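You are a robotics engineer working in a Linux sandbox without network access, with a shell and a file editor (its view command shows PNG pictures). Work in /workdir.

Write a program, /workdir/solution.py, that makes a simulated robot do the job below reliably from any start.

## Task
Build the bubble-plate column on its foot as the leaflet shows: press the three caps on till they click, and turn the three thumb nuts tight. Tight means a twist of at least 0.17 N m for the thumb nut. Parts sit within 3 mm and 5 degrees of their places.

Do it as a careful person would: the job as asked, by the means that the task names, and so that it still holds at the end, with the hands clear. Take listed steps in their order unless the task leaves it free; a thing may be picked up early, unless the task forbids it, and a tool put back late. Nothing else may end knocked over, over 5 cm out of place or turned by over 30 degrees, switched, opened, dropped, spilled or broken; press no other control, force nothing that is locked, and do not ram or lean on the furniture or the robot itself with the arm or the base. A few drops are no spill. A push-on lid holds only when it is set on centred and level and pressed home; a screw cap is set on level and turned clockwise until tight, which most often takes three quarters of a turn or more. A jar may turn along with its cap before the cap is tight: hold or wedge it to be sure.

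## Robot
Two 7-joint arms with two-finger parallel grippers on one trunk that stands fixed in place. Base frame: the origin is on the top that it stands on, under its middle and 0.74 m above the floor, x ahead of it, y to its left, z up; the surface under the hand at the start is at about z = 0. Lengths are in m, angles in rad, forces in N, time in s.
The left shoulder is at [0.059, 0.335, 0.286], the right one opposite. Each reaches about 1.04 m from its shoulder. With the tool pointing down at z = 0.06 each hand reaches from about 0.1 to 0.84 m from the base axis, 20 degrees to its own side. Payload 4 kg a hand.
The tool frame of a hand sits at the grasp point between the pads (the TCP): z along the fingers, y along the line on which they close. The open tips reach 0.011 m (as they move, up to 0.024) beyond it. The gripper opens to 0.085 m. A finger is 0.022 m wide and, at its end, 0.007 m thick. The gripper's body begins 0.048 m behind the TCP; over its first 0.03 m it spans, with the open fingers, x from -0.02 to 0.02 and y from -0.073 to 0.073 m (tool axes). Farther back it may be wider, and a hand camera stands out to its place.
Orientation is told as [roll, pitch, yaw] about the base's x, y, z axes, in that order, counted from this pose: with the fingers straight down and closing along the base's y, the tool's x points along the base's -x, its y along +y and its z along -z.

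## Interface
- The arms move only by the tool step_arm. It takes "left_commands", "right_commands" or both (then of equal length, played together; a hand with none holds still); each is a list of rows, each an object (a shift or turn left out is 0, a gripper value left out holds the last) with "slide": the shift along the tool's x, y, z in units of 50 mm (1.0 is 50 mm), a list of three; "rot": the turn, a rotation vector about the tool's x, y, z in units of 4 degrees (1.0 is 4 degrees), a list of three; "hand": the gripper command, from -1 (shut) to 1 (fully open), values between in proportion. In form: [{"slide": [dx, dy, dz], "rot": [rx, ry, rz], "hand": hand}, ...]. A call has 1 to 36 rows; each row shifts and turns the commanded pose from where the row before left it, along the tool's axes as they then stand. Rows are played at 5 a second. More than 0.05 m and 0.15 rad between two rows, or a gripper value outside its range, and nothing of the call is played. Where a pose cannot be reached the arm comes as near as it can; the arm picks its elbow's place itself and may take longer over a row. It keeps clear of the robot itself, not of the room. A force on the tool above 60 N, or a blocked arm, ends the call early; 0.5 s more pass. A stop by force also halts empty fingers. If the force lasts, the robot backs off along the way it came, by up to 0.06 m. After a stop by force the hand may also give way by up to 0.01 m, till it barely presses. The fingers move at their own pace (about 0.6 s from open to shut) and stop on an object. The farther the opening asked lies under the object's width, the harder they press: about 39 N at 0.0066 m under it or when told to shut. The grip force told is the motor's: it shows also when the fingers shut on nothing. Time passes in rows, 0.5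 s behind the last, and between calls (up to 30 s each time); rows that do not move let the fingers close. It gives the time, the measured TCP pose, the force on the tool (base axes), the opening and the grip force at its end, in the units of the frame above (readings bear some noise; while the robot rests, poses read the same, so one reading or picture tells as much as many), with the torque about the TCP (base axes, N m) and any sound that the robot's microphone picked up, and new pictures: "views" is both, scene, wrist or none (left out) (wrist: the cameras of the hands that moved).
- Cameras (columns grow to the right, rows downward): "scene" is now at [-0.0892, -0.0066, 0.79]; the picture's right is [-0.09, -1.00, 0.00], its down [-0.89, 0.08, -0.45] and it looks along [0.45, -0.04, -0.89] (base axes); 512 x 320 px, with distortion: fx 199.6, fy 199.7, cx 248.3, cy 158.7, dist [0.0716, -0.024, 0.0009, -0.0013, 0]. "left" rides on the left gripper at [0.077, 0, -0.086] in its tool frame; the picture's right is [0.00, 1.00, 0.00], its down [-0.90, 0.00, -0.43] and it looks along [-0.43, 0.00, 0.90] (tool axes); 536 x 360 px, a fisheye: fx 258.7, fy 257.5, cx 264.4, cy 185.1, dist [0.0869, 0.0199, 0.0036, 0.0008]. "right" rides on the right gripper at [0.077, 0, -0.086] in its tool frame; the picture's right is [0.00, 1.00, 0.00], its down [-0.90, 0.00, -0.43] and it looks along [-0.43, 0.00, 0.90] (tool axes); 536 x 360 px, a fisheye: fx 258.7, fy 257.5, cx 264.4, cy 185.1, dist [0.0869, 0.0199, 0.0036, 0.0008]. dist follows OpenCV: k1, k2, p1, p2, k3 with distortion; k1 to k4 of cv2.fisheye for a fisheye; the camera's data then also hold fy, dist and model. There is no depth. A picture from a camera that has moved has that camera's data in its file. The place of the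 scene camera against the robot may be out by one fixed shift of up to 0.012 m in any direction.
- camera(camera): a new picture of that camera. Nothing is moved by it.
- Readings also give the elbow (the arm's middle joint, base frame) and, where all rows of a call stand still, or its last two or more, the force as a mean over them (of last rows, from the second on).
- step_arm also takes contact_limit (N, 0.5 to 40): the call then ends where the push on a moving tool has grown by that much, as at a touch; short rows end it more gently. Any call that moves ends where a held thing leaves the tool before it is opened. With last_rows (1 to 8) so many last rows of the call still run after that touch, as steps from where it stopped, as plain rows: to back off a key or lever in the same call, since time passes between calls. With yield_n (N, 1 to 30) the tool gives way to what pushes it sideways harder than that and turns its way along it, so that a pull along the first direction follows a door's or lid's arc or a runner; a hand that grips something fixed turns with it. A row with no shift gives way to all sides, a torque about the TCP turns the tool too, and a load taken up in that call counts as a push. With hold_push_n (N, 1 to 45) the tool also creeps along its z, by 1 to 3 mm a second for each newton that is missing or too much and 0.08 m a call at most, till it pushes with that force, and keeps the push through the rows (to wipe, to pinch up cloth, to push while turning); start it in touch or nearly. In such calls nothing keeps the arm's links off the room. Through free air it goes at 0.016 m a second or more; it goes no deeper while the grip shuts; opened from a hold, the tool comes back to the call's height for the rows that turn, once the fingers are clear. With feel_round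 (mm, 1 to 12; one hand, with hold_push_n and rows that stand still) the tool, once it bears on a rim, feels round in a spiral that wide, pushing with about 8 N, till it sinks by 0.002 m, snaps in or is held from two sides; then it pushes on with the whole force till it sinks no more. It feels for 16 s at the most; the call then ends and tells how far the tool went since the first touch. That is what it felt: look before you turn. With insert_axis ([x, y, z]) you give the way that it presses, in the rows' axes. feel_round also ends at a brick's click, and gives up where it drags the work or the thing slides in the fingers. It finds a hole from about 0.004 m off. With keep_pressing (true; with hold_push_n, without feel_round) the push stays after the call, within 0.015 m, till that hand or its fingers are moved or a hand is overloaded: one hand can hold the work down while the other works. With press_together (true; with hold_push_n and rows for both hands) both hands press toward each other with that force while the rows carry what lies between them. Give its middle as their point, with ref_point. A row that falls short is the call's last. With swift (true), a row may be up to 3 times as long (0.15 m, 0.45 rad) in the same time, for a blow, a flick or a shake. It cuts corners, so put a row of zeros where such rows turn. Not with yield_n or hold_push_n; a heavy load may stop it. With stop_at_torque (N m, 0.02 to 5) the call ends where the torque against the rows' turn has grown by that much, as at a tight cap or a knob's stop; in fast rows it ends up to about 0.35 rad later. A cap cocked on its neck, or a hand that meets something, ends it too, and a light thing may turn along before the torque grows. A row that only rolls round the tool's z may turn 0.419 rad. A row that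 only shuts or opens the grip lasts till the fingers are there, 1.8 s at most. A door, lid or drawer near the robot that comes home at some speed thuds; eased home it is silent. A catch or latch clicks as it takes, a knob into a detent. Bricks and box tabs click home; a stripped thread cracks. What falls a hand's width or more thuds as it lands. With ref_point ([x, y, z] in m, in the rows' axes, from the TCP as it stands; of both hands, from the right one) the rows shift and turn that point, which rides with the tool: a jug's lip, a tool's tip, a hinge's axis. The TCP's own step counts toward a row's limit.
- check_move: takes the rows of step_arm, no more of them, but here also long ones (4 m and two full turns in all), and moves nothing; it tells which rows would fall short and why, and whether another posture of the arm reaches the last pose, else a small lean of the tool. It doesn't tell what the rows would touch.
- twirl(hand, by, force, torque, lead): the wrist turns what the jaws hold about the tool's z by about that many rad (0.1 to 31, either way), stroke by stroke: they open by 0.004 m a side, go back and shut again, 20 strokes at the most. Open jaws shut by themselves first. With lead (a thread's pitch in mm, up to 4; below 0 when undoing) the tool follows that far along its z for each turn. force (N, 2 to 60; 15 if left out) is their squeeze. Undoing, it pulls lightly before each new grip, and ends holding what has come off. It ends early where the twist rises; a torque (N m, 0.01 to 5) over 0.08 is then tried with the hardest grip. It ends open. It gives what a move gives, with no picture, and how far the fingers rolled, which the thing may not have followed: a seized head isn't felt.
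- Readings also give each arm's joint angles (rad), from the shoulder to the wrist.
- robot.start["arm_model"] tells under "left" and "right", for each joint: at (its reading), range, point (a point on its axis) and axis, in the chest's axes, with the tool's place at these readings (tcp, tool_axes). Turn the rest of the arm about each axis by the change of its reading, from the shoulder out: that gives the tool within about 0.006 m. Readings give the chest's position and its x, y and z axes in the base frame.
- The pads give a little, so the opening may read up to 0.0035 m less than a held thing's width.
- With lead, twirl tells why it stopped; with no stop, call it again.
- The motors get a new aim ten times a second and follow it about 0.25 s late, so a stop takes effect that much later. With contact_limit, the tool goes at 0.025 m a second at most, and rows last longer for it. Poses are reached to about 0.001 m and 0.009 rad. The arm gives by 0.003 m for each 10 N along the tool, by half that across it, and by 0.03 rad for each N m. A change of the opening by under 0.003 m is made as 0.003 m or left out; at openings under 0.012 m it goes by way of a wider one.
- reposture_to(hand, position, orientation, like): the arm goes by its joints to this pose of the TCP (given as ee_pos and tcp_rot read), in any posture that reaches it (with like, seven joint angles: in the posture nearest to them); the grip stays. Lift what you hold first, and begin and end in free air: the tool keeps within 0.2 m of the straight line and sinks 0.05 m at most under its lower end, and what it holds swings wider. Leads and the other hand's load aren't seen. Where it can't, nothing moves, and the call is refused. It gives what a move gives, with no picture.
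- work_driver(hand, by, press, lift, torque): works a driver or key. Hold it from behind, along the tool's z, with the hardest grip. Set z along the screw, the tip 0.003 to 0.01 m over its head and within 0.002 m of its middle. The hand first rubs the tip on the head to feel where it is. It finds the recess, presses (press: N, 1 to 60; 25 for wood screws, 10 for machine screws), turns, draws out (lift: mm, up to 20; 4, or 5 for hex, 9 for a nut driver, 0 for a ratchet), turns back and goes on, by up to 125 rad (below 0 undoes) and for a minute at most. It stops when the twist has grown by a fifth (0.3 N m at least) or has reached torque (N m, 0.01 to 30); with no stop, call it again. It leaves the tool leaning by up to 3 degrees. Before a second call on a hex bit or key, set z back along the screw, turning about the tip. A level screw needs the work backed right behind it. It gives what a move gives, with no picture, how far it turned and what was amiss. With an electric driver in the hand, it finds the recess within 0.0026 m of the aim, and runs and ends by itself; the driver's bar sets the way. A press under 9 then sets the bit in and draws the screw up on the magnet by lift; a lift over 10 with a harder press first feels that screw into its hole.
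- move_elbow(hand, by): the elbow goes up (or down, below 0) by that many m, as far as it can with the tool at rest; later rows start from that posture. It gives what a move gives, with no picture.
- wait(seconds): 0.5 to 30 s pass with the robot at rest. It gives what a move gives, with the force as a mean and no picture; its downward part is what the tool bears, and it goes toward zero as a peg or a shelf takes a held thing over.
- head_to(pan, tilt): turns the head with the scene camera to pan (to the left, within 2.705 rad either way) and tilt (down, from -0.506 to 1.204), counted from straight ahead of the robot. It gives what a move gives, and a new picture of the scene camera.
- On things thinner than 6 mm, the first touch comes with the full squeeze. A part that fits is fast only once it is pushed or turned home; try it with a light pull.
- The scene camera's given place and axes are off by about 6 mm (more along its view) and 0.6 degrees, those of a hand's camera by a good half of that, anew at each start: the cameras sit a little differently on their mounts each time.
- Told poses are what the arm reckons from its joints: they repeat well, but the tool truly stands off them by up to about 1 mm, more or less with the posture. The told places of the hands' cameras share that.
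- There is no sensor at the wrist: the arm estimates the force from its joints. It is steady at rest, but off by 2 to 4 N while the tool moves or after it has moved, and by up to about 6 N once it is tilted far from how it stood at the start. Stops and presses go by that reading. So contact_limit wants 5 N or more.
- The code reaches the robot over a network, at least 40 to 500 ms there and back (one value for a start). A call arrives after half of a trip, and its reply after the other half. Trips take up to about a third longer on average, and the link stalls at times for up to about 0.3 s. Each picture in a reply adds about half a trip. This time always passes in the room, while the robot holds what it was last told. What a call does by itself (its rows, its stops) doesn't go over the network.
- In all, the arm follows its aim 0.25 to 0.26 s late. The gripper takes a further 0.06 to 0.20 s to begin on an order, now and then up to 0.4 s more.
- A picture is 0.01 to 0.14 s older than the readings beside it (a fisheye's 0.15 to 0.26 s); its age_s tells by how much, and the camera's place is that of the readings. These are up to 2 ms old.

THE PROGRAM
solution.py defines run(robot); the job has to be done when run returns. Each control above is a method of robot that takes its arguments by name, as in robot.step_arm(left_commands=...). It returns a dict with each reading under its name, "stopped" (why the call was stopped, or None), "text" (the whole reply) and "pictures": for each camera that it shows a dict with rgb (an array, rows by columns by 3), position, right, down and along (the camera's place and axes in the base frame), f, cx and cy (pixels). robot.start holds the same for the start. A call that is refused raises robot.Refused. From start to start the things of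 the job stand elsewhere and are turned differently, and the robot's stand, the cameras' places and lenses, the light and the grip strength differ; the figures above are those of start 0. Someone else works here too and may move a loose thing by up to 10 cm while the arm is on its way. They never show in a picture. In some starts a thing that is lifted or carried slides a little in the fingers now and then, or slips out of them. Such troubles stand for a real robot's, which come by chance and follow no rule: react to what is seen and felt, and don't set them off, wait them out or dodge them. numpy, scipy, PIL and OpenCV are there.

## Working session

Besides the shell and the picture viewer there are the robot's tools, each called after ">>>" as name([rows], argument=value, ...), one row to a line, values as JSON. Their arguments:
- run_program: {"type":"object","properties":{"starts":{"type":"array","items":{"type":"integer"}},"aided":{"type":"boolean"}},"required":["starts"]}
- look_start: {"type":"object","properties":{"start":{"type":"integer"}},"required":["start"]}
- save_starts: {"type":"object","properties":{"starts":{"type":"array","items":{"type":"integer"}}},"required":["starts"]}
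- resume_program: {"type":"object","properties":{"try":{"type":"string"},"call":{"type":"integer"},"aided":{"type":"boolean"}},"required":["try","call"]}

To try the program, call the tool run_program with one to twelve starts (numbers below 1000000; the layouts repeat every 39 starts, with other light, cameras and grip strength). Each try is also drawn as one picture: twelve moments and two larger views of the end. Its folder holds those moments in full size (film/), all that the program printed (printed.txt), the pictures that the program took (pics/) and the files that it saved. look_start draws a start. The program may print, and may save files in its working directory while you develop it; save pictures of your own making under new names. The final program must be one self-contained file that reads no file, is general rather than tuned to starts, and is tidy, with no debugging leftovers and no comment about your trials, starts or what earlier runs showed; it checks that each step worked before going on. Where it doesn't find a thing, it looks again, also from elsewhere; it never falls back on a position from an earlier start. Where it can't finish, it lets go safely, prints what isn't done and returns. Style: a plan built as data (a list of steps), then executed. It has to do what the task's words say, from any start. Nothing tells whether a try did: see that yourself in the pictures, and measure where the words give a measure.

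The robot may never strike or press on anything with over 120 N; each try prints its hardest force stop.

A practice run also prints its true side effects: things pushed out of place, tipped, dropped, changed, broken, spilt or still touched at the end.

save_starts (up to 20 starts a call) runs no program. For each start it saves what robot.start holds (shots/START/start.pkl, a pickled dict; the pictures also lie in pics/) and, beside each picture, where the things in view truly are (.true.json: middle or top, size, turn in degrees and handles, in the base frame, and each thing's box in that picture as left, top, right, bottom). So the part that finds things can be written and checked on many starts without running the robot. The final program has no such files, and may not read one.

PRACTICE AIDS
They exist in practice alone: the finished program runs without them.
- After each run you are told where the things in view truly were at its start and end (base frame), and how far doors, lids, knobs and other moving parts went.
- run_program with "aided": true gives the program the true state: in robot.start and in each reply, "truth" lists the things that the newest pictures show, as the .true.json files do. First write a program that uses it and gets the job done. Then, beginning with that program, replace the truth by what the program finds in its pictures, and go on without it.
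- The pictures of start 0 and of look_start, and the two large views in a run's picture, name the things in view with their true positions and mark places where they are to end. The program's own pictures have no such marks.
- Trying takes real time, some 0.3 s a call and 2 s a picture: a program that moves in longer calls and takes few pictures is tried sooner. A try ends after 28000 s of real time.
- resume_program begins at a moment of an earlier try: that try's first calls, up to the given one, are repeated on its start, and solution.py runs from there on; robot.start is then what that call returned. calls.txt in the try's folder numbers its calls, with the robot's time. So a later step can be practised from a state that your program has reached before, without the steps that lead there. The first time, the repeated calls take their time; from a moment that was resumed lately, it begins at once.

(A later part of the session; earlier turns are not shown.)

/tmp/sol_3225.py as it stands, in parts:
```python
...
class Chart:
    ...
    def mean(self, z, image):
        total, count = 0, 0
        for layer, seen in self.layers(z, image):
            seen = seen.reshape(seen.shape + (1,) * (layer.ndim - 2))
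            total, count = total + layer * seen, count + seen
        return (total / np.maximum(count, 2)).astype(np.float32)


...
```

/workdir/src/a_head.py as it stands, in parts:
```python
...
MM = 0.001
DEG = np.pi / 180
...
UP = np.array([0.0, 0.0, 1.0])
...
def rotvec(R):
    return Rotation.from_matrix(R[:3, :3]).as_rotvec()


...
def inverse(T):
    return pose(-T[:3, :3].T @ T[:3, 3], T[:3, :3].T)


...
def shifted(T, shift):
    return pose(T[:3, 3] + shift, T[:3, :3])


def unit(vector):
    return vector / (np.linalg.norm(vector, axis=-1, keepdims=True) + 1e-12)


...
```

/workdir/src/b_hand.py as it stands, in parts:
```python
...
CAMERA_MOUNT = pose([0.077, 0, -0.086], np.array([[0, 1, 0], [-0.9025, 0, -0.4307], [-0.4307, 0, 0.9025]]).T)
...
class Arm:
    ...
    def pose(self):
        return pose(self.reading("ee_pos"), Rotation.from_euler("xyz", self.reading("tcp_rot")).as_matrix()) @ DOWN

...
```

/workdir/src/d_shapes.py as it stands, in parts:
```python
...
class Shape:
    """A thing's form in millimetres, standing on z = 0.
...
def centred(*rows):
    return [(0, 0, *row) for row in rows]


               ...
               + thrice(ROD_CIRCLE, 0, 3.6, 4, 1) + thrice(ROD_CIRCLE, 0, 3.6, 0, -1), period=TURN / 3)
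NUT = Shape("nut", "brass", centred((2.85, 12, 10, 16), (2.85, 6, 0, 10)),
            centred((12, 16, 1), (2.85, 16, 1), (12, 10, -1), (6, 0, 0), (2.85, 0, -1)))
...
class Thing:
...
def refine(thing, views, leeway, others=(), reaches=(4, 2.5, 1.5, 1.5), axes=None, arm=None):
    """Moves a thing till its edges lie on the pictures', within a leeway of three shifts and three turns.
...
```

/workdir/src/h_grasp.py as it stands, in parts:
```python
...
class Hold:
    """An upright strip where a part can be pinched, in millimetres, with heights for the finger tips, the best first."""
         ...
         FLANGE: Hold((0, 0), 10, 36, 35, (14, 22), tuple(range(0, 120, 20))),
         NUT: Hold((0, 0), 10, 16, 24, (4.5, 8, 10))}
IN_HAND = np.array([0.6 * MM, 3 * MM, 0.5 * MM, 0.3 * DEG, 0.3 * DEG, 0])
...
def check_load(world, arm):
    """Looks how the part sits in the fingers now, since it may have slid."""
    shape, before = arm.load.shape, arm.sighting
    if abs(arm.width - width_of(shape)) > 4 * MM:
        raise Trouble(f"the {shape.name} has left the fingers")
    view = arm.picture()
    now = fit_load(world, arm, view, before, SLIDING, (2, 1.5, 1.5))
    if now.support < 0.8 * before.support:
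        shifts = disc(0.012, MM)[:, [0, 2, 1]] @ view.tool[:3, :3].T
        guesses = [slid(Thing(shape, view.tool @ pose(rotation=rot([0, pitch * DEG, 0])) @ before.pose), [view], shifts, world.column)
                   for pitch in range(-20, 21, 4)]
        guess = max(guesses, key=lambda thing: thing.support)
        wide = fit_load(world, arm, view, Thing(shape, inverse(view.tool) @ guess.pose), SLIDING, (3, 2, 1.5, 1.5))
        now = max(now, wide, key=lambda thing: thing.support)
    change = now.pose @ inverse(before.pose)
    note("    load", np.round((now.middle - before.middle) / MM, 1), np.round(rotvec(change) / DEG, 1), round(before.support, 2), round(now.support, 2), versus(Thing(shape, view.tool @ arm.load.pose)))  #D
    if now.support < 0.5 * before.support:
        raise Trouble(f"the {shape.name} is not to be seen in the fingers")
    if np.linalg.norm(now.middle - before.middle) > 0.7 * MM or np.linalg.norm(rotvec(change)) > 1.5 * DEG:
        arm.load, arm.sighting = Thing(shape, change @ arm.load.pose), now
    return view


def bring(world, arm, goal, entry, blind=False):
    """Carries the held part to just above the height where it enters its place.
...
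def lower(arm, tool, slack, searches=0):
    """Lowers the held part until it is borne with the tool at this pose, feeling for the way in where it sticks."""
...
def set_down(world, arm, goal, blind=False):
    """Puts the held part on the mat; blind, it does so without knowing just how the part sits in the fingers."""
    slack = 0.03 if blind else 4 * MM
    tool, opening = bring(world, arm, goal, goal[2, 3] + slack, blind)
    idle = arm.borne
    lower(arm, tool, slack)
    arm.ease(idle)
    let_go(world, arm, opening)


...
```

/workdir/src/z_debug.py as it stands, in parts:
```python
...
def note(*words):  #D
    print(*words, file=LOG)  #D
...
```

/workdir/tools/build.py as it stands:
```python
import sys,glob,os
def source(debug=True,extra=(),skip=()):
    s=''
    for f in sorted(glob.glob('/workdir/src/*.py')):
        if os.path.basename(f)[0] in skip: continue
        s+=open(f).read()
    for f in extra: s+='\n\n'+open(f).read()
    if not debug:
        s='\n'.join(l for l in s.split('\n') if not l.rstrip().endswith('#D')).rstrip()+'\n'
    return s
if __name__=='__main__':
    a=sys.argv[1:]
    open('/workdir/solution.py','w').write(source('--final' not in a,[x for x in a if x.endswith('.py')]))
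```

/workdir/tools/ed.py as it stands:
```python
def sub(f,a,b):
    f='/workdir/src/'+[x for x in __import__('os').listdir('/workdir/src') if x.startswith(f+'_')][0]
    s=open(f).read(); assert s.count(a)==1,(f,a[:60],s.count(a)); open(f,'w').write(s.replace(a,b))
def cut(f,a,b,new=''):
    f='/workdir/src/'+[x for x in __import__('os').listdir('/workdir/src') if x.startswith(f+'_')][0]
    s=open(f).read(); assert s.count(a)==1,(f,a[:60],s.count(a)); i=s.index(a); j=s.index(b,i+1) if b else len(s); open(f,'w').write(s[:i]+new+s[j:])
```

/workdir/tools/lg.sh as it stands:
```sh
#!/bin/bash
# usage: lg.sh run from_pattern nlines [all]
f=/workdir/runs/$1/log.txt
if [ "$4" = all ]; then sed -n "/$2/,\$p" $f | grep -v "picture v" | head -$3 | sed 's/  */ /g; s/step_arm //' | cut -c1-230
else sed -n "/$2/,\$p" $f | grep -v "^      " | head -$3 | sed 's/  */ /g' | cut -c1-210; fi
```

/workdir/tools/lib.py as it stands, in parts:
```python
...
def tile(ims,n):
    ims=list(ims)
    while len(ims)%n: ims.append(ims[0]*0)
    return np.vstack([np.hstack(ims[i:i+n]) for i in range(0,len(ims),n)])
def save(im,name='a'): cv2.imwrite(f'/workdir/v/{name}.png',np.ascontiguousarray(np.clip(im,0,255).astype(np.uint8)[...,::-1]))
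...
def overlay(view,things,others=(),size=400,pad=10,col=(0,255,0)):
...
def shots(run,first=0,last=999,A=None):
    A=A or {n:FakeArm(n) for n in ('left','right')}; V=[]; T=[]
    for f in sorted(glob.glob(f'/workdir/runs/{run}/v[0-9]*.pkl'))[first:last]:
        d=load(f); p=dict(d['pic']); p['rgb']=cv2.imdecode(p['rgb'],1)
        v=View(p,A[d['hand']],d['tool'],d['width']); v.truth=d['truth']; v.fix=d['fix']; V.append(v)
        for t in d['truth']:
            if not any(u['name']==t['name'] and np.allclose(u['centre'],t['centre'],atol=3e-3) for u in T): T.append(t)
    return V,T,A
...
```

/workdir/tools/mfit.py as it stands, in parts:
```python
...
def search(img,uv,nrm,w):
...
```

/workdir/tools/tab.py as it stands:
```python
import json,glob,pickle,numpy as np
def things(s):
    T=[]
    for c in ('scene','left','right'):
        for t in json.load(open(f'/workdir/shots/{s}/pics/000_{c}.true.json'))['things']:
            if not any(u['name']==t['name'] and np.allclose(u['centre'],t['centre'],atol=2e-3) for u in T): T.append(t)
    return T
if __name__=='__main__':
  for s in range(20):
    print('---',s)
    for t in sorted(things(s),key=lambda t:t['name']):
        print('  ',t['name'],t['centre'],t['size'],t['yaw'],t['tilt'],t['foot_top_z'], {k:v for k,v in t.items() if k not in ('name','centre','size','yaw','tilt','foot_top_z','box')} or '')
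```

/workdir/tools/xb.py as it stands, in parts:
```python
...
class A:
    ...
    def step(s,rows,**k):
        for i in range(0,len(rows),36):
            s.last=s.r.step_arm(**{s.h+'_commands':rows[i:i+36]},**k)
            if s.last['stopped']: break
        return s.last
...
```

```bash
cd /workdir && tools/lg.sh 028_start25 "STEP slide the plate" 400 | grep -v "^ track\|^ ->\|^ again\|^ blob" | cut -c1-150
```

```text
STEP slide the plate down the rods
 grasp plate ('right', 0.13, 0.0604, '[-5.1 -8.9 31.6] yaw -120.0 tilt 0.0')
 held [-10.8 0.1 -32.1] yaw -0.3 tilt 0.2 0.74 planned [-10.2 0. -31.6] yaw 0.0 tilt 0.0 free [-10.8 0.2 -32.1] yaw -0.5 tilt 0.2
 load [ 0. 0.1 -0. ] [ 0.1 -0. 0.4] 0.75 0.68 TRUE-EST [ 0. -0.4 0.5] yaw -89.0 tilt 0
 load [-0.1 -0.1 0. ] [-0. -0.1 0.2] 0.75 0.68 TRUE-EST [-0.4 0.6 0.1] yaw -90.0 tilt 0
 lower [0.3 0.2 0.1]
 examined plate [ 0.6 0.6 -0. ] yaw 0.2 tilt 0.2 0.76 TRUE-EST [-0.9 -0.7 -0.2] yaw -90.0 tilt 0
STEP put the pipe into the plate
 grasp pipe ('right', 0.76, 0.0284, '[-0. 0. 62.5] yaw 0.0 tilt 0.0')
 held [ -0. 0.2 -61.7] yaw 0.4 tilt 0.1 0.61 planned [ 0. 0. -62.5] yaw 0.0 tilt 0.0 free [ -0.6 0.3 -60.3] yaw 0.4 tilt 0.9
 load [-0.4 -0.2 0.5] [ 0.1 0.1 -0. ] 0.68 0.63 TRUE-EST [0.4 0. 0. ] yaw -50.0 tilt 1
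 load [-0.4 -0. 0.5] [-0.2 0.6 -0. ] 0.68 0.65 TRUE-EST [-0.1 0.3 0.3] yaw -50.0 tilt 1
 lower [-0.4 0.2 -0.7]
 examined pipe [-0.3 1.3 -1.7] yaw 0.0 tilt 1.8 0.53 TRUE-EST [ 0.3 -0.3 1.7] yaw -50.0 tilt 0
STEP set cap 1 on its riser
 grasp cap ('left', 1.07, 0.0356, '[-0.4 -4. 34.4] yaw 84.0 tilt 0.0')
 held [ 4.2 0. -33.7] yaw 0.0 tilt 0.0 0.85 planned [ 4. 0. -34.4] yaw 0.0 tilt 0.0 free [ 4.3 0. -34.1] yaw 0.0 tilt 0.5
 load [ 0.1 0. -0.3] [-0.1 -0.5 0. ] 0.87 0.81 TRUE-EST [0.2 0.3 0. ] yaw 14.0 tilt 0
 load [ 0.3 0.1 -0.5] [-0.4 0.2 -0. ] 0.87 0.72 TRUE-EST [ 0.2 -0.1 0.9] yaw 14.0 tilt 0
 lower [ 0.2 -0.6 0.8]
 examined cap [-0.3 -0.2 -0.4] yaw -0.0 tilt 0.4 0.71 TRUE-EST [ 0.4 -0.3 0.9] yaw 14.0 tilt 0
STEP press cap 1 till it clicks
STEP set cap 2 on its riser
 grasp cap ('right', 0.78, 0.0356, '[ 3.8 -1.4 34.4] yaw -20.0 tilt 0.0')
 held [ -4.5 0. -33.8] yaw -0.2 tilt 0.2 0.7 planned [ -4. 0. -34.4] yaw 0.0 tilt 0.0 free [ -4.6 0.1 -33.6] yaw -0.2 tilt 0.5
 load [-0.6 0. 0.8] [ 0.1 -0.1 0. ] 0.71 0.75 TRUE-EST [-0.3 -0.5 0.4] yaw 173.0 tilt 0
 load [-0.3 -0.1 0.5] [-0.2 0.5 -0. ] 0.75 0.74 TRUE-EST [0.8 0.1 1.2] yaw 173.0 tilt 1
 lower [-0.1 -0.1 -0.1]
 examined cap [-0.1 -0.4 -0.6] yaw 0.0 tilt 0.8 0.76 TRUE-EST [-0.1 -0.3 1.1] yaw 173.0 tilt 0
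STEP press cap 2 till it clicks
STEP set cap 3 on its riser
 grasp cap ('right', 2.11, 0.0356, '[-2.7 -3. 34.4] yaw 48.0 tilt 0.0')
 held [ 3.9 -0. -34.7] yaw -0.0 tilt 0.1 0.81 planned [ 4. 0. -34.4] yaw 0.0 tilt 0.0 free [ 3.9 -0.1 -34.9] yaw -0.0 tilt 0.7
 load [ 0.1 0. -0.3] [ 0.2 -0.7 0. ] 0.82 0.77 TRUE-EST [-0.4 -0.2 1. ] yaw 77.0 tilt 0
 load [-0.6 0.1 0.4] [ 0.1 -1.2 0. ] 0.82 0.7 TRUE-EST [ 0.2 -0.6 0.5] yaw 76.0 tilt 0
 lower [-0.1 0.3 0.5]
 examined cap [-0.2 -0.7 -0.9] yaw -0.0 tilt 1.1 0.73 TRUE-EST [ 0.2 -0.3 1.4] yaw 77.0 tilt 0
STEP press cap 3 till it clicks
STEP stand the glass on the plate
 grasp glass ('left', 0.04, 0.0851, '[ 0. 0. 64.9] yaw 16.0 tilt 0.0')
 held [ -0.8 0.1 -64.6] yaw 0.0 tilt 0.1 0.64 planned [ 0. 0. -64.9] yaw 0.0 tilt 0.0 free [ -0.8 0.1 -64.6] yaw 0.0 tilt 0.1
 load [-0.2 0.1 0.1] [ 0.1 -0.3 0. ] 0.64 0.57 TRUE-EST [-0.4 0.5 -0.6] yaw -69.0 tilt 0
 load [-0.2 0.1 0.1] [-0. -0.2 -0. ] 0.64 0.59 TRUE-EST [-0.4 1. -0.6] yaw -69.0 tilt 0
 lower [-0.3 0.1 0.7]
 examined glass [-0.4 0.4 0. ] yaw 0.0 tilt 0.1 0.57 TRUE-EST [-0.4 0. 0.3] yaw -68.0 tilt 0
STEP lay the gasket on the glass
 grasp gasket ('left', 0.65, 0.0275, '[-11.8 32.4 26.5] yaw 20.0 tilt 0.0')
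 held [ -0.3 -33.9 -27. ] yaw 0.4 tilt 0.3 0.9 planned [ 0. -34.5 -26.5] yaw 0.0 tilt 0.0 free [ -0.3 -33.9 -27. ] yaw 0.4 tilt 0.4
 load [0.1 0.1 0.1] [ 0.3 0. -0. ] 0.91 0.75 TRUE-EST [-0.3 0.3 -1.2] yaw 7.0 tilt 0
 load [0.1 0.1 0.1] [ 0.2 0. -0. ] 0.91 0.73 TRUE-EST [ 0.3 0.4 -0.9] yaw 7.0 tilt 1
 lower [0.1 0.6 0.2]
 examined gasket [0.5 0.7 0.2] yaw 0.0 tilt 0.1 0.64 TRUE-EST [ 0.1 0.2 -0.2] yaw 7.0 tilt 0
STEP slide the flange onto the rods
 grasp flange ('right', 0.14, 0.051, '[-0. 0. 37.3] yaw 120.0 tilt 0.0')
 held [ 0.2 -0. -37.6] yaw 0.1 tilt 0.4 0.85 planned [ 0. 0. -37.3] yaw 0.0 tilt 0.0 free [ 0.2 -0. -37.6] yaw 0.1 tilt 0.4
 load [-0.1 0. 0.1] [-0. -0.1 -0.1] 0.86 0.8 TRUE-EST [ 0.3 -0.1 -0.1] yaw 150.0 tilt 0
 load [-0.1 0. 0.1] [-0. -0.2 -0. ] 0.86 0.79 TRUE-EST [ 0.3 -0. -0.1] yaw 150.0 tilt 0
 lower [-0.6 -0.6 -0.6]
 examined flange [-0.2 -0.4 -0.6] yaw -0.3 tilt 0.1 0.78 TRUE-EST [-0. 0.4 0.6] yaw 150.0 tilt 0
STEP set nut 1 on its rod
 grasp nut ('right', 0.21, 0.04, '[ 0. -0. 28.7] yaw -148.0 tilt 0.0')
 held [ 0.7 -0.1 -29. ] yaw 0.1 tilt 0.6 0.8 planned [ 0. 0. -28.7] yaw 0.0 tilt 0.0 free [ 2.2 0.1 -30.7] yaw 0.1 tilt 0.1
 load [ 0.1 0. -0. ] [-0.1 1. 0. ] 0.89 0.83 TRUE-EST [ 0.2 -0.4 0.4] yaw -161.0 tilt 1
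 load [-0.1 0. 0.1] [-0.1 0.6 -0. ] 0.89 0.83 TRUE-EST [0.6 0.2 0.3] yaw -161.0 tilt 1
 lower [-0. -0.3 -0.1]
 examined nut [-0.5 0.4 0.2] yaw 0.0 tilt 2.5 0.63 TRUE-EST [ 0.1 -0.3 -0.2] yaw -160.0 tilt 0
STEP run nut 1 down
 examined nut [-0.4 0.3 -3.9] yaw -0.0 tilt 1.5 0.63 TRUE-EST [ 0.1 -0.2 -0.1] yaw -13.0 tilt 0
STEP set nut 2 on its rod
 grasp nut ('right', 0.4, 0.04, '[-0. -0. 28.7] yaw -144.0 tilt 0.0')
 held [ 0.8 0. -28.7] yaw -0.3 tilt 0.7 0.8 planned [ 0. 0. -28.7] yaw 0.0 tilt 0.0 free [ 2.5 0.2 -30.6] yaw -0.3 tilt 0.1
 load [-0.4 0. 0.4] [-0.1 0. -0. ] 0.89 0.78 TRUE-EST [-0.1 -0.6 0.4] yaw 147.0 tilt 2
 load [-0.1 -0. 0.1] [-0.1 0.2 -0. ] 0.89 0.79 TRUE-EST [-0.2 0.3 0.5] yaw 147.0 tilt 1
 lower [-0.2 -0. -0. ]
 examined nut [0.8 0.3 0.1] yaw -0.0 tilt 3.5 0.64 TRUE-EST [-0.5 0.2 -0.1] yaw 146.0 tilt 0
STEP run nut 2 down
 examined nut [ 0.7 -0.2 -4.3] yaw 0.0 tilt 2.3 0.63 TRUE-EST [-0.5 0.4 0.3] yaw -72.0 tilt 0
STEP set nut 3 on its rod
 grasp nut None
 grasp nut ('right', 0.81, 0.04, '[ 5.5 -2.9 27.8] yaw 152.0 tilt 15.0')
 held [ -1.4 0.1 -29.4] yaw 0.4 tilt 15.7 0.74 planned [ -1.2 0. -28.5] yaw 0.0 tilt 15.0 free [ 0.1 0.1 -31.2] yaw 0.4 tilt 15.0
 load [ 2.2 -0.2 -2.6] [0.2 0.6 0. ] 0.77 0.8 TRUE-EST [ 0.8 -0. 0.3] yaw 38.0 tilt 2
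TROUBLE the nut sits badly in the fingers
TROUBLE in recovery the nut sits badly in the fingers
TROUBLE in recovery the nut sits badly in the fingers
TROUBLE in recovery the nut sits badly in the fingers
STEP take the hands away
END 17 20 88
```

```bash
cd /workdir && cat > tools/vi.py <<'E'
import re,sys
def index(run):
    """picture number -> (step, next non-call log line)"""
    out=[];step=''
    L=open(f'/workdir/runs/{run}/log.txt').read().split('\n')
    for i,l in enumerate(L):
        if l.startswith('STEP'): step=l[5:]
        m=re.match(r'\s+picture v(\d+)',l)
        if m:
            nxt=next((x.strip() for x in L[i+1:] if not x.startswith('      ')),'')
            out.append((int(m.group(1)),step,nxt))
    return out
if __name__=='__main__':
    for n,s,x in index(sys.argv[1]):
        if re.search(sys.argv[2],s): print(n,s[:18],'|',x[:70])
E
python3 tools/vi.py 028_start25 "nut [13]"; python3 -c "
import sys; sys.path.insert(0,'tools')
from tab import things
print({t['name']:t['size'] for t in things(25)})"
```

```text
126 set nut 1 on its r | again nut [ 401.2 -402.7   -0.5] yaw -0.0 tilt 0.0 0.69
127 set nut 1 on its r | again nut [ 401.2 -402.7   -0.5] yaw -0.0 tilt 0.0 0.69
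128 set nut 1 on its r | again nut [ 401.2 -402.7   -0.5] yaw -0.0 tilt 0.0 0.69
129 set nut 1 on its r | track nut [-0.3  0.1 -0. ] 0.9 0.27
130 set nut 1 on its r | track nut [-0.6 -0.3 -0.4] 0.82 0.8
131 set nut 1 on its r | track nut [-0.6 -0.4 -0.6] 0.81 0.76
132 set nut 1 on its r | held [  0.7  -0.1 -29. ] yaw 0.1 tilt 0.6 0.8 planned [  0.    0.  -28
133 set nut 1 on its r | load [ 0.1  0.  -0. ] [-0.1  1.   0. ] 0.89 0.83 TRUE-EST [ 0.2 -0.4  
134 set nut 1 on its r | load [-0.1  0.   0.1] [-0.1  0.6 -0. ] 0.89 0.83 TRUE-EST [0.6 0.2 0.3
135 set nut 1 on its r | examined nut [-0.5  0.4  0.2] yaw 0.0 tilt 2.5 0.63 TRUE-EST [ 0.1 -0.
136 set nut 1 on its r | examined nut [-0.5  0.4  0.2] yaw 0.0 tilt 2.5 0.63 TRUE-EST [ 0.1 -0.
137 set nut 1 on its r | examined nut [-0.5  0.4  0.2] yaw 0.0 tilt 2.5 0.63 TRUE-EST [ 0.1 -0.
138 run nut 1 down | examined nut [-0.4  0.3 -3.9] yaw -0.0 tilt 1.5 0.63 TRUE-EST [ 0.1 -0
139 run nut 1 down | examined nut [-0.4  0.3 -3.9] yaw -0.0 tilt 1.5 0.63 TRUE-EST [ 0.1 -0
140 run nut 1 down | examined nut [-0.4  0.3 -3.9] yaw -0.0 tilt 1.5 0.63 TRUE-EST [ 0.1 -0
156 set nut 3 on its r | again nut [ 240.8 -428.4   -0.3] yaw 0.0 tilt 0.1 0.7
157 set nut 3 on its r | again nut [ 240.8 -428.4   -0.3] yaw 0.0 tilt 0.1 0.7
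158 set nut 3 on its r | again nut [ 240.8 -428.4   -0.3] yaw 0.0 tilt 0.1 0.7
159 set nut 3 on its r | again nut [ 240.7 -428.5   -0.6] yaw 0.0 tilt 0.1 0.69
160 set nut 3 on its r | again nut [ 240.7 -428.5   -0.6] yaw 0.0 tilt 0.1 0.69
161 set nut 3 on its r | again nut [ 240.7 -428.5   -0.6] yaw 0.0 tilt 0.1 0.69
162 set nut 3 on its r | again nut [ 240.7 -428.5   -0.6] yaw 0.0 tilt 0.1 0.69
163 set nut 3 on its r | again nut [ 240.7 -428.5   -0.6] yaw 0.0 tilt 0.1 0.69
164 set nut 3 on its r | again nut [ 240.7 -428.5   -0.6] yaw 0.0 tilt 0.1 0.69
165 set nut 3 on its r | track nut [-0.4  0.3 -0.2] 0.7 0.69
166 set nut 3 on its r | track nut [-0.5  0.4 -0.4] 0.7 0.7
167 set nut 3 on its r | track nut [-0.7  0.1 -0.4] 0.73 0.73
168 set nut 3 on its r | held [ -1.4   0.1 -29.4] yaw 0.4 tilt 15.7 0.74 planned [ -1.2   0.  -
169 set nut 3 on its r | load [ 2.2 -0.2 -2.6] [0.2 0.6 0. ] 0.77 0.8 TRUE-EST [ 0.8 -0.   0.3]
{'bubble plate': [0.126, 0.126, 0.018], 'overflow pipe': [0.016, 0.017, 0.048], 'sight glass': [0.075, 0.075, 0.07], 'red gasket': [0.079, 0.079, 0.01], 'brass flange': [0.126, 0.126, 0.036], 'bubble cap': [0.02, 0.02, 0.022], 'thumb nut': [0.024, 0.024, 0.016], 'leaflet': [0.42, 0.193, 0.265], 'plate rest': [0.072, 0.072, 0.018], 'peg block': [0.05, 0.05, 0.03]}
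```

```bash
cd /workdir && cat > /tmp/t2.py <<'E'
import sys; sys.path.insert(0,'/workdir/tools')
from lib import *
V,T,A=shots('028_start25',126,138)
for v in V: v.arm.camera_fix=v.fix
nut=Thing(NUT,pose([0.4012,-0.4026,0]))
ims=[overlay(v,[nut],size=400,pad=12) for v in V[:1]+V[3:7]]
H=inverse(V[6].tool)@nut.pose
ims+=[overlay(v,[Thing(NUT,v.tool@H)],size=400,pad=12) for v in V[7:9]]
ims+=[overlay(V[9],[Thing(NUT,pose([0.394,0,0.133]))],size=400,pad=12)]
save(tile(ims,4))
E
python3 /tmp/t2.py
```

```text
(no output)
```

View /workdir/v/a.png

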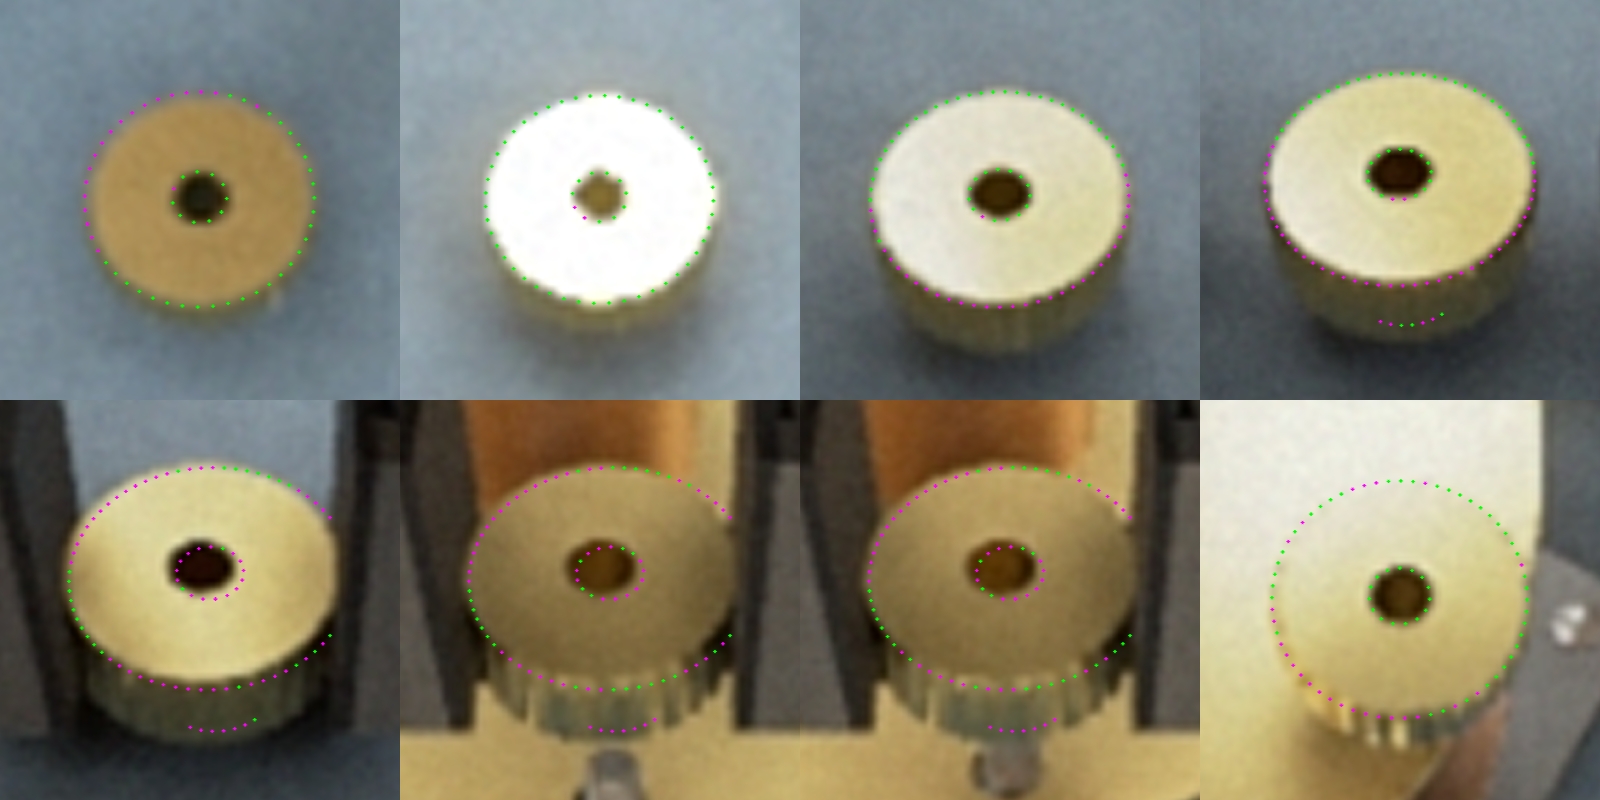

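```bash
cd /workdir && cat > /tmp/t3.py <<'E'
import sys; sys.path.insert(0,'/workdir/tools')
from lib import *
V,T,A=shots('028_start25',126,168)
for v in V: v.arm.camera_fix=v.fix
sets=[(V[:6],[0.4012,-0.4026,0]),(V[15:21],[0.372,-0.3,0]),(V[33:42],[0.2407,-0.4285,0])]
res=[]
for r,h,zb,zt in itertools.product((11.6,11.75,11.9),(2.7,2.85),(5,6,7,8),(16,)):
    sh=Shape("nut","brass",centred((h,r,zb,zt),(h,6,0,zb)),centred((r,zt,1),(h,zt,1),(r+0.05,zb,0)))
    ts=[refine(Thing(sh,pose(p)),W,np.array([.02,.02,0.002,0,0,0]),(),(2,1.5)) for W,p in sets]
    res.append((round(np.mean([t.support for t in ts]),3),r,h,zb,zt,np.round([t.pose[2,3]*1e3 for t in ts],2)))
for r in sorted(res,key=lambda r:-r[0])[:8]: print(r)
E
python3 /tmp/t3.py; ls runs/0[01]*_start25/*.pkl | head -50 | tr '\n' ' '
```

```text
(0.755, 11.6, 2.7, 6, 16, array([ 0.23,  0.27, -0.28]))
(0.75, 11.6, 2.85, 6, 16, array([ 0.21,  0.25, -0.28]))
(0.73, 11.6, 2.7, 7, 16, array([ 0.19,  0.23, -0.32]))
(0.725, 11.6, 2.85, 7, 16, array([ 0.18,  0.21, -0.32]))
(0.725, 11.75, 2.7, 6, 16, array([ 0.11,  0.18, -0.24]))
(0.723, 11.75, 2.7, 7, 16, array([ 0.06,  0.13, -0.33]))
(0.72, 11.75, 2.85, 6, 16, array([ 0.1 ,  0.16, -0.23]))
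(0.718, 11.75, 2.85, 7, 16, array([ 0.06,  0.12, -0.33]))
runs/005_start25/cap0.pkl runs/005_start25/cap1.pkl runs/005_start25/cap2.pkl runs/005_start25/flange0.pkl runs/005_start25/flange1.pkl runs/005_start25/flange2.pkl runs/005_start25/foot0.pkl runs/005_start25/foot1.pkl runs/005_start25/foot2.pkl runs/005_start25/foot3.pkl runs/005_start25/foot4.pkl runs/005_start25/foot5.pkl runs/005_start25/gasket0.pkl runs/005_start25/gasket1.pkl runs/005_start25/gasket2.pkl runs/005_start25/glass0.pkl runs/005_start25/glass1.pkl runs/005_start25/glass2.pkl runs/005_start25/nut0.pkl runs/005_start25/nut1.pkl runs/005_start25/nut2.pkl runs/005_start25/pipe0.pkl runs/005_start25/pipe1.pkl runs/005_start25/pipe2.pkl runs/005_start25/plate0.pkl runs/005_start25/plate1.pkl runs/005_start25/plate2.pkl runs/005_start25/plate3.pkl runs/005_start25/plate4.pkl runs/006_start25/left0.pkl runs/006_start25/left1.pkl runs/006_start25/left10.pkl runs/006_start25/left11.pkl runs/006_start25/left12.pkl runs/006_start25/left13.pkl runs/006_start25/left14.pkl runs/006_start25/left15.pkl runs/006_start25/left16.pkl runs/006_start25/left17.pkl runs/006_start25/left18.pkl runs/006_start25/left19.pkl runs/006_start25/left2.pkl runs/006_start25/left20.pkl runs/006_start25/left3.pkl runs/006_start25/left4.pkl runs/006_start25/left5.pkl runs/006_start25/left6.pkl runs/006_start25/left7.pkl runs/006_start25/left8.pkl runs/006_start25/left9.pkl 
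```

```bash
cd /workdir && python3 - <<'E'
import sys; sys.path.insert(0,'tools')
from ed import *
cut('d','NUT = Shape(','PARTS = ','''NUT = Shape("nut", "brass", centred((2.8, 11.7, 6, 16), (2.8, 6, 0, 6)),
            centred((11.65, 16, 1), (2.75, 16, 1), (11.7, 6, 0), (6, 0, 0), (2.8, 0, -1)))
''')
sub('h','NUT: Hold((0, 0), 10, 16, 24, (4.5, 8, 10))','NUT: Hold((0, 0), 6, 16, 23.8, (5.5, 8, 10))')
sub('h','''    tool, opening = bring(world, arm, goal, goal[2, 3] + slack, blind)
    idle = arm.borne
    lower(arm, tool, slack)
''','''    tool, opening = bring(world, arm, shifted(goal, slack * UP), goal[2, 3] + slack, blind)
    idle = arm.borne
    lower(arm, shifted(tool, -slack * UP), slack)
''')
sub('h','''    if np.linalg.norm(now.middle - before.middle) > 0.7 * MM or np.linalg.norm(rotvec(change)) > 1.5 * DEG:
''','''    shift, ray = now.middle - before.middle, unit(before.middle - CAMERA_MOUNT[:3, 3])
    if np.linalg.norm(np.cross(shift, ray)) > 0.45 * MM or abs(shift @ ray) > 3 * MM or np.linalg.norm(rotvec(change)) > 2 * DEG:
        note("    SLID")  #D
''')
E
python3 tools/build.py; cat > tools/sm.py <<'E'
"""summary of runs: troubles, slides, feel-rounds"""
import sys,glob,re
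for pat in sys.argv[1:]:
  for d in sorted(glob.glob(f'/workdir/runs/{pat}*')):
    L=open(d+'/log.txt').read().split('\n'); step=''; out=[]
    for i,l in enumerate(L):
        if l.startswith('STEP'): step=l[5:]
        tag=None
        if l.startswith('TROUBLE'): tag=l[:90]
        elif 'SLID' in l: tag=re.sub(' +',' ',L[i-1])[:100]
        elif 'felt' in l: tag=re.sub(' +',' ',l)
        elif 'grasp' in l and 'None' in l: tag=l.strip()
        if tag: out.append(f'   {i+1} [{step[:22]}] {tag}')
    print(d.split('/')[-1],L[-2][:40],'rounds',sum(l.startswith('  round') for l in L)); print('\n'.join(out[:14]),end='\n' if out else '')
E
```

```text
(no output)
```

>>> run_program(starts=[25,0,1,9], aided=true)

```text
start 25: the program ran to its end; ended at 2779 s after 1344 calls; force stops 0; side effects: none; picture: runs/029_start25/film.png
truly, at the start (base frame, m): bubble plate middle [0.359, 0.15, 0.027], turned -73.0 degrees; overflow pipe middle [0.244, 0.279, 0.024], turned 130.0 degrees; sight glass middle [0.169, -0.031, 0.035], turned -169.0 degrees; red gasket middle [0.226, -0.218, 0.005], turned -104.0 degrees; brass flange middle [0.384, -0.187, 0.018], turned 74.0 degrees; bubble cap middle [0.27, 0.334, 0.011], turned -28.0 degrees; bubble cap middle [0.175, 0.098, 0.011], turned -64.0 degrees; bubble cap middle [0.49, 0.0, 0.011], turned -110.0 degrees; thumb nut middle [0.241, -0.428, 0.008], turned -14.0 degrees; thumb nut middle [0.372, -0.3, 0.008], turned -169.0 degrees; thumb nut middle [0.401, -0.402, 0.008], turned -123.0 degrees; leaflet middle [0.663, 0.0, 0.133], turned -90.0 degrees; plate rest middle [0.359, 0.15, 0.009], turned -88.0 degrees; peg block middle [0.38, 0.32, 0.015], turned -90.0 degrees
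truly, at the end (base frame, m): bubble plate middle [0.34, 0.0, 0.057], turned -90.0 degrees; sight glass middle [0.34, 0.001, 0.085], turned -65.0 degrees; brass flange middle [0.34, 0.001, 0.141], turned 150.0 degrees; thumb nut middle [0.313, -0.047, 0.135], turned 36.0 degrees; thumb nut middle [0.313, 0.047, 0.135], turned -121.0 degrees; thumb nut middle [0.394, 0.0, 0.135], turned -43.0 degrees
set cap 2 on its riser: the cap is no longer in its place
The column is built: all three caps clicked and all three nuts are tight.

start 0: the program ran to its end; ended at 2919 s after 1248 calls; force stops 0; side effects: none; picture: runs/029_start0/film.png
truly, at the start (base frame, m): bubble plate middle [0.442, 0.277, 0.026], turned -55.0 degrees; overflow pipe middle [0.366, 0.101, 0.032], turned 92.0 degrees; sight glass middle [0.159, -0.124, 0.035], turned -43.0 degrees; red gasket middle [0.324, -0.359, 0.005], turned 56.0 degrees; brass flange middle [0.386, -0.154, 0.018], turned 77.0 degrees; bubble cap middle [0.235, 0.223, 0.011], turned -178.0 degrees; bubble cap middle [0.287, 0.248, 0.011], turned -148.0 degrees; bubble cap middle [0.182, 0.137, 0.011], turned -54.0 degrees; thumb nut middle [0.482, -0.28, 0.008], turned -176.0 degrees; thumb nut middle [0.319, -0.014, 0.008], turned -54.0 degrees; thumb nut middle [0.483, 0.127, 0.008], turned 132.0 degrees; plate rest middle [0.399, 0.284, 0.009], turned -94.0 degrees; leaflet middle [0.655, 0.088, 0.133], turned -92.0 degrees; peg block middle [0.38, 0.42, 0.015], turned -90.0 degrees
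truly, at the end (base frame, m): bubble plate middle [0.341, 0.1, 0.057], turned -90.0 degrees; sight glass middle [0.341, 0.1, 0.085], turned 5.0 degrees; brass flange middle [0.34, 0.1, 0.141], turned 150.0 degrees; thumb nut middle [0.313, 0.053, 0.135], turned -123.0 degrees; thumb nut middle [0.394, 0.1, 0.135], turned -40.0 degrees; thumb nut middle [0.313, 0.147, 0.135], turned 78.0 degrees
The column is built: all three caps clicked and all three nuts are tight.

start 1: the program ran to its end; ended at 2700 s after 1238 calls; force stops 0; side effects: none; picture: runs/029_start1/film.png
truly, at the start (base frame, m): bubble plate middle [0.649, -0.041, 0.027], turned -16.0 degrees; overflow pipe middle [0.835, -0.095, 0.024], turned -101.0 degrees; sight glass middle [0.431, -0.117, 0.035], turned 78.0 degrees; red gasket middle [0.281, 0.207, 0.005], turned -134.0 degrees; brass flange middle [0.25, -0.045, 0.018], turned -46.0 degrees; bubble cap middle [0.566, 0.075, 0.011], turned -140.0 degrees; bubble cap middle [0.482, 0.195, 0.011], turned 159.0 degrees; bubble cap middle [0.694, 0.124, 0.011], turned -31.0 degrees; thumb nut middle [0.389, 0.197, 0.008], turned -108.0 degrees; thumb nut middle [0.093, -0.168, 0.008], turned -64.0 degrees; thumb nut middle [0.127, 0.077, 0.008], turned -119.0 degrees; leaflet middle [0.463, -0.286, 0.133], turned -179.0 degrees
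truly, at the end (base frame, m): bubble plate middle [0.45, 0.01, 0.057], turned 60.0 degrees; sight glass middle [0.45, 0.01, 0.086], turned 151.0 degrees; brass flange middle [0.45, 0.009, 0.141], turned 60.0 degrees; thumb nut middle [0.45, -0.044, 0.135], turned -178.0 degrees; thumb nut middle [0.403, 0.037, 0.135], turned -53.0 degrees; thumb nut middle [0.497, 0.037, 0.135], turned -158.0 degrees; leaflet middle [0.463, -0.286, 0.133], turned -179.0 degrees
The column is built: all three caps clicked and all three nuts are tight.

start 9: the program ran to its end; ended at 5043 s after 1954 calls; force stops 0; side effects: none; picture: runs/029_start9/film.png
truly, at the start (base frame, m): bubble plate middle [0.227, 0.104, 0.014], turned -167.0 degrees; overflow pipe middle [0.394, 0.326, 0.03], turned 113.0 degrees; sight glass middle [0.477, 0.053, 0.035], turned 83.0 degrees; red gasket middle [0.299, -0.142, 0.005], turned -94.0 degrees; brass flange middle [0.46, -0.094, 0.018], turned 0.0 degrees; bubble cap middle [0.227, 0.257, 0.011], turned 119.0 degrees; bubble cap middle [0.272, 0.265, 0.011], turned -38.0 degrees; bubble cap middle [0.325, 0.263, 0.011], turned 127.0 degrees; thumb nut middle [0.174, -0.199, 0.008], turned -129.0 degrees; thumb nut middle [0.202, -0.061, 0.008], turned 12.0 degrees; thumb nut middle [0.418, -0.272, 0.008], turned -101.0 degrees; plate rest middle [0.41, 0.309, 0.009], turned -118.0 degrees; leaflet middle [0.651, 0.072, 0.133], turned -93.0 degrees; peg block middle [0.38, 0.42, 0.015], turned -90.0 degrees
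truly, at the end (base frame, m): bubble plate middle [0.34, 0.1, 0.057], turned -90.0 degrees; sight glass middle [0.341, 0.1, 0.085], turned 42.0 degrees; brass flange middle [0.341, 0.1, 0.141], turned 30.0 degrees; thumb nut middle [0.313, 0.147, 0.135], turned -28.0 degrees; thumb nut middle [0.394, 0.1, 0.135], turned 66.0 degrees; thumb nut middle [0.313, 0.053, 0.135], turned -68.0 degrees
put the pipe into the plate: the fingers did not close on the pipe
put the pipe into the plate: the fingers did not close on the pipe
put the pipe into the plate: the fingers did not close on the pipe
set nut 3 on its rod: the right arm was stopped in row 8 (right hand): the held thing left the tool; the commanded pose is now the measured one
set nut 3 on its rod: the right arm was stopped in row 5 (right hand): the held thing left the tool; the commanded pose is now the measured one
turn the three nuts tight: the nuts do not get tight
The column is built: all three caps clicked and all three nuts are tight.
```

```bash
cd /workdir && python3 tools/sm.py 029; tools/lg.sh 029_start9 "STEP put the pipe" 50 | cut -c1-170; grep "  round" runs/029_*/log.txt | sed 's/runs.029_//; s/.log.txt//' | python3 -c "
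import sys,re
for l in sys.stdin: print(re.sub(r'(\d\.\d\d)\d+',r'\1',l).replace('True','T').replace('False','-').strip())"
```

```text
029_start0 END 20 20 198 rounds 5
   158 [clear the foot]  load [-0.5 0.1 -0.8] [ 0.4 -1.3 0. ] 0.64 0.65 TRUE-EST [-0.8 0.7 -0.2] yaw 76.0 tilt 1
029_start1 END 20 20 136 rounds 5
   167 [put the pipe into the ] grasp pipe None
   270 [put the pipe into the ]  load [-1.9 -0.3 3.2] [0.4 1.8 0. ] 0.73 0.59 TRUE-EST [-1.1 -0.2 0.1] yaw 121.0 tilt 0
   729 [set nut 1 on its rod]  felt [-1. 0.3 0.3]
   808 [set nut 2 on its rod]  load [ 0.3 0. -1.2] [-0.3 -3.4 -0. ] 0.83 0.7 TRUE-EST [-0.4 0.4 0.2] yaw -172.0 tilt 1
   816 [set nut 2 on its rod]  load [-0.3 0.1 1. ] [-0. 2.7 0. ] 0.7 0.79 TRUE-EST [ 0.4 0.4 -0.9] yaw -117.0 tilt 3
029_start25 END 20 20 141 rounds 5
   337 [set cap 2 on its riser] TROUBLE the cap is no longer in its place
   890 [set nut 3 on its rod] grasp nut None
029_start9 END 20 20 227 rounds 21
   155 [slide the plate down t]  load [0. 0.1 0.9] [ 0.2 -4.1 -0.3] 0.76 0.69 TRUE-EST [ 1. -0.2 -0.3] yaw -90.0 tilt 4
   170 [slide the plate down t]  felt [ 0.3 0.1 -0.1]
   215 [put the pipe into the ] TROUBLE the fingers did not close on the pipe
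   246 [put the pipe into the ] TROUBLE the fingers did not close on the pipe
   275 [put the pipe into the ] TROUBLE the fingers did not close on the pipe
   314 [put the pipe into the ]  load [-0.8 -0. 3.5] [-0.7 2.6 -0. ] 0.53 0.66 TRUE-EST [ 0. -0.3 -5.5] yaw 102.0 tilt 3
   584 [stand the glass on the]  load [-0.6 -0.1 4.2] [ 0.4 -0. -0. ] 0.51 0.57 TRUE-EST [ 0.4 -0.8 -4.6] yaw 162.0 tilt 0
   593 [stand the glass on the]  load [0.2 0. 5.4] [-0.2 -0.3 -0. ] 0.57 0.58 TRUE-EST [ 1.2 0.3 -6.2] yaw 46.0 tilt 0
   941 [set nut 3 on its rod] TROUBLE the right arm was stopped in row 8 (right hand): the held thing left the tool; the
   982 [set nut 3 on its rod] TROUBLE the right arm was stopped in row 5 (right hand): the held thing left the tool; the
   1474 [turn the three nuts ti] TROUBLE the nuts do not get tight
STEP put the pipe into the plate
 again cap [324. 263. 0.5] yaw -0.0 tilt 0.1 0.78
 again pipe [392.9 325.6 18.1] yaw -0.0 tilt 0.3 0.36
 grasp pipe ('left', 1.68, 0.0284, '[-4.9 6.3 62.5] yaw 128.0 tilt 0.0')
 track pipe [ 0.2 -0.6 -0.1] 0.43 0.37
 -> [392.8 325.4 18.1] yaw 128.0 tilt 0.3 TRUE-EST [ 1.1 0.5 -12.1] yaw 113.0 tilt 0
 track pipe [ 0.5 -0.4 -0.1] 0.38 0.34
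 -> [392.8 325.3 18. ] yaw 128.0 tilt 0.4 TRUE-EST [ 1.1 0.6 -12. ] yaw 113.0 tilt 0
 track pipe [-0.3 0.1 -0.2] 0.32 0.3
 -> [392.7 325.5 17.9] yaw 128.0 tilt 0.5 TRUE-EST [ 1.1 0.6 -11.9] yaw 113.0 tilt 0
TROUBLE the fingers did not close on the pipe
STEP put the pipe into the plate
 again cap [324. 262.8 0.7] yaw 0.0 tilt 0.2 0.79
 again pipe [392.6 326.3 17.5] yaw 128.0 tilt 0.7 0.36
 grasp pipe ('left', 1.37, 0.0284, '[ 4. -0.3 62.5] yaw -4.0 tilt 0.0')
 track pipe [ 0.1 -1. -0.1] 0.36 0.35
 -> [392.5 326.2 17.1] yaw 124.0 tilt 0.9 TRUE-EST [ 1.2 0. -11.1] yaw 113.0 tilt 0
 track pipe [ 0.1 -0.4 -0. ] 0.36 0.32
 -> [392.4 326.3 16.6] yaw 124.0 tilt 1.1 TRUE-EST [ 1.3 0.1 -10.6] yaw 113.0 tilt 0
 track pipe [-0.2 0.3 -0. ] 0.31 0.3
 -> [392.4 326.4 16.4] yaw 124.0 tilt 1.4 TRUE-EST [ 1.3 0.1 -10.4] yaw 113.0 tilt 0
TROUBLE the fingers did not close on the pipe
STEP put the pipe into the plate
 again cap [324.1 262.8 0.7] yaw -0.0 tilt 0.3 0.83
 again pipe [393.2 326.2 16.1] yaw 124.0 tilt 1.2 0.33
 grasp pipe ('left', 1.46, 0.0284, '[ 4. 0. 62.5] yaw -0.0 tilt 0.0')
 track pipe [ 0.9 -2. -0.1] 0.46 0.34
 -> [393.2 326. 15.8] yaw 124.0 tilt 1.3 TRUE-EST [ 0.6 0.5 -9.8] yaw 113.0 tilt 0
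 track pipe [ 0.5 -1.4 -0.1] 0.39 0.33
 -> [393.2 325.9 15.2] yaw 124.0 tilt 1.5 TRUE-EST [ 0.7 0.7 -9.2] yaw 113.0 tilt 0
 track pipe [ 0.3 -1.1 -0.2] 0.41 0.35
 -> [392.9 326. 14.4] yaw 124.0 tilt 1.9 TRUE-EST [ 0.8 0.7 -8.4] yaw 113.0 tilt 0
TROUBLE the fingers did not close on the pipe
STEP put the pipe into the plate
 again cap [323.9 262.8 0.7] yaw 0.0 tilt 0.3 0.84
 again pipe [392.6 328.1 14.1] yaw 124.0 tilt 2.3 0.33
 grasp pipe ('left', 1.58, 0.0284, '[ 4. 0.3 62.5] yaw 4.0 tilt 0.0')
 track pipe [ 1. -2. 0.] 0.44 0.31
 -> [392.3 328.2 13.7] yaw 128.0 tilt 2.7 TRUE-EST [ 1. -1.2 -7.7] yaw 111.0 tilt 0
 track pipe [ 0.6 -1.9 -0.1] 0.45 0.34
 -> [392.3 328.1 13.1] yaw 128.0 tilt 2.9 TRUE-EST [ 1.1 -1.1 -7.1] yaw 111.0 tilt 0
 track pipe [ 0.4 -1.4 -0.2] 0.49 0.4
 -> [392.2 327.7 12.3] yaw 128.0 tilt 3.1 TRUE-EST [ 1.1 -0.6 -6.3] yaw 111.0 tilt 0
 held [ -5.5 0.6 -63.5] yaw 0.1 tilt 0.3 0.44 planned [ -4. 0. -62.5] yaw 0.0 tilt 0.0 free [ -5.8 0.8 -65.7] yaw 0.1 tilt 1.5
 load [-0.8 -0. 3.5] [-0.7 2.6 -0. ] 0.53 0.66 TRUE-EST [ 0. -0.3 -5.5] yaw 102.0 tilt 3
 SLID
 load [-0.3 -0. 1.1] [-0. -0.2 0. ] 0.66 0.7 TRUE-EST [ 0.8 -1.1 -1.7] yaw 102.0 tilt 1
 lower [0.2 0.3 1.8]
 examined pipe [-0.5 0.8 -1.2] yaw -0.0 tilt 0.8 0.52 TRUE-EST [ 0.8 -0.6 1.2] yaw 102.0 tilt 0
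STEP set cap 1 on its riser
start0:  round [(2.60, -), (2.60, -), (2.60, -)]
start0:  round [(2.60, -), (1.25, T), (2.60, -)]
start0:  round [(2.60, -), (0.26, T), (2.60, -)]
start0:  round [(0.47, T), (0.36, T), (1.20, T)]
start0:  round [(0.47, T), (0.29, T), (0.03, T)]
start1:  round [(2.60, -), (2.60, -), (2.60, -)]
start1:  round [(2.60, -), (2.60, -), (1.51, T)]
start1:  round [(2.60, -), (2.60, -), (0.03, T)]
start1:  round [(0.82, T), (0.66, T), (0.03, T)]
start1:  round [(0.03, T), (0.03, T), (0.01, T)]
start25:  round [(2.60, -), (2.60, -), (2.60, -)]
start25:  round [(2.60, -), (2.60, -), (2.60, -)]
start25:  round [(2.60, -), (2.60, -), (2.60, -)]
start25:  round [(1.60, T), (1.20, T), (1.58, T)]
start25:  round [(0.17, T), (0.03, T), (0.36, T)]
start9:  round [(2.60, -), (2.60, -), (2.60, -)]
start9:  round [(2.60, -), (0.03, T), (2.60, -)]
start9:  round [(2.60, -), (2.60, -), (2.60, -)]
start9:  round [(2.60, -), (2.60, -), (0.38, T)]
start9:  round [(2.60, -), (2.60, -), (0.38, T)]
start9:  round [(0.03, T), (2.60, -), (2.60, -)]
start9:  round [(0.52, T), (2.60, -), (2.60, -)]
start9:  round [(2.60, -), (2.60, -), (2.60, -)]
start9:  round [(0.19, T), (0.03, T), (2.60, -)]
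start9:  round [(2.60, -), (2.60, -), (2.60, -)]
start9:  round [(2.60, -), (2.60, -), (1.97, T)]
start9:  round [(0.20, T), (0.03, T), (1.99, T)]
start9:  round [(0.19, T), (0.03, T), (1.01, T)]
start9:  round [(2.60, -), (1.51, T), (0.03, T)]
start9:  round [(2.04, T), (0.03, T), (1.50, T)]
start9:  round [(2.60, -), (2.60, -), (0.03, T)]
start9:  round [(0.29, T), (2.60, -), (2.60, -)]
start9:  round [(1.37, T), (0.52, T), (2.60, -)]
start9:  round [(1.36, T), (2.60, -), (2.60, -)]
start9:  round [(2.60, -), (2.60, -), (2.60, -)]
start9:  round [(0.31, T), (0.03, T), (0.19, T)]
```

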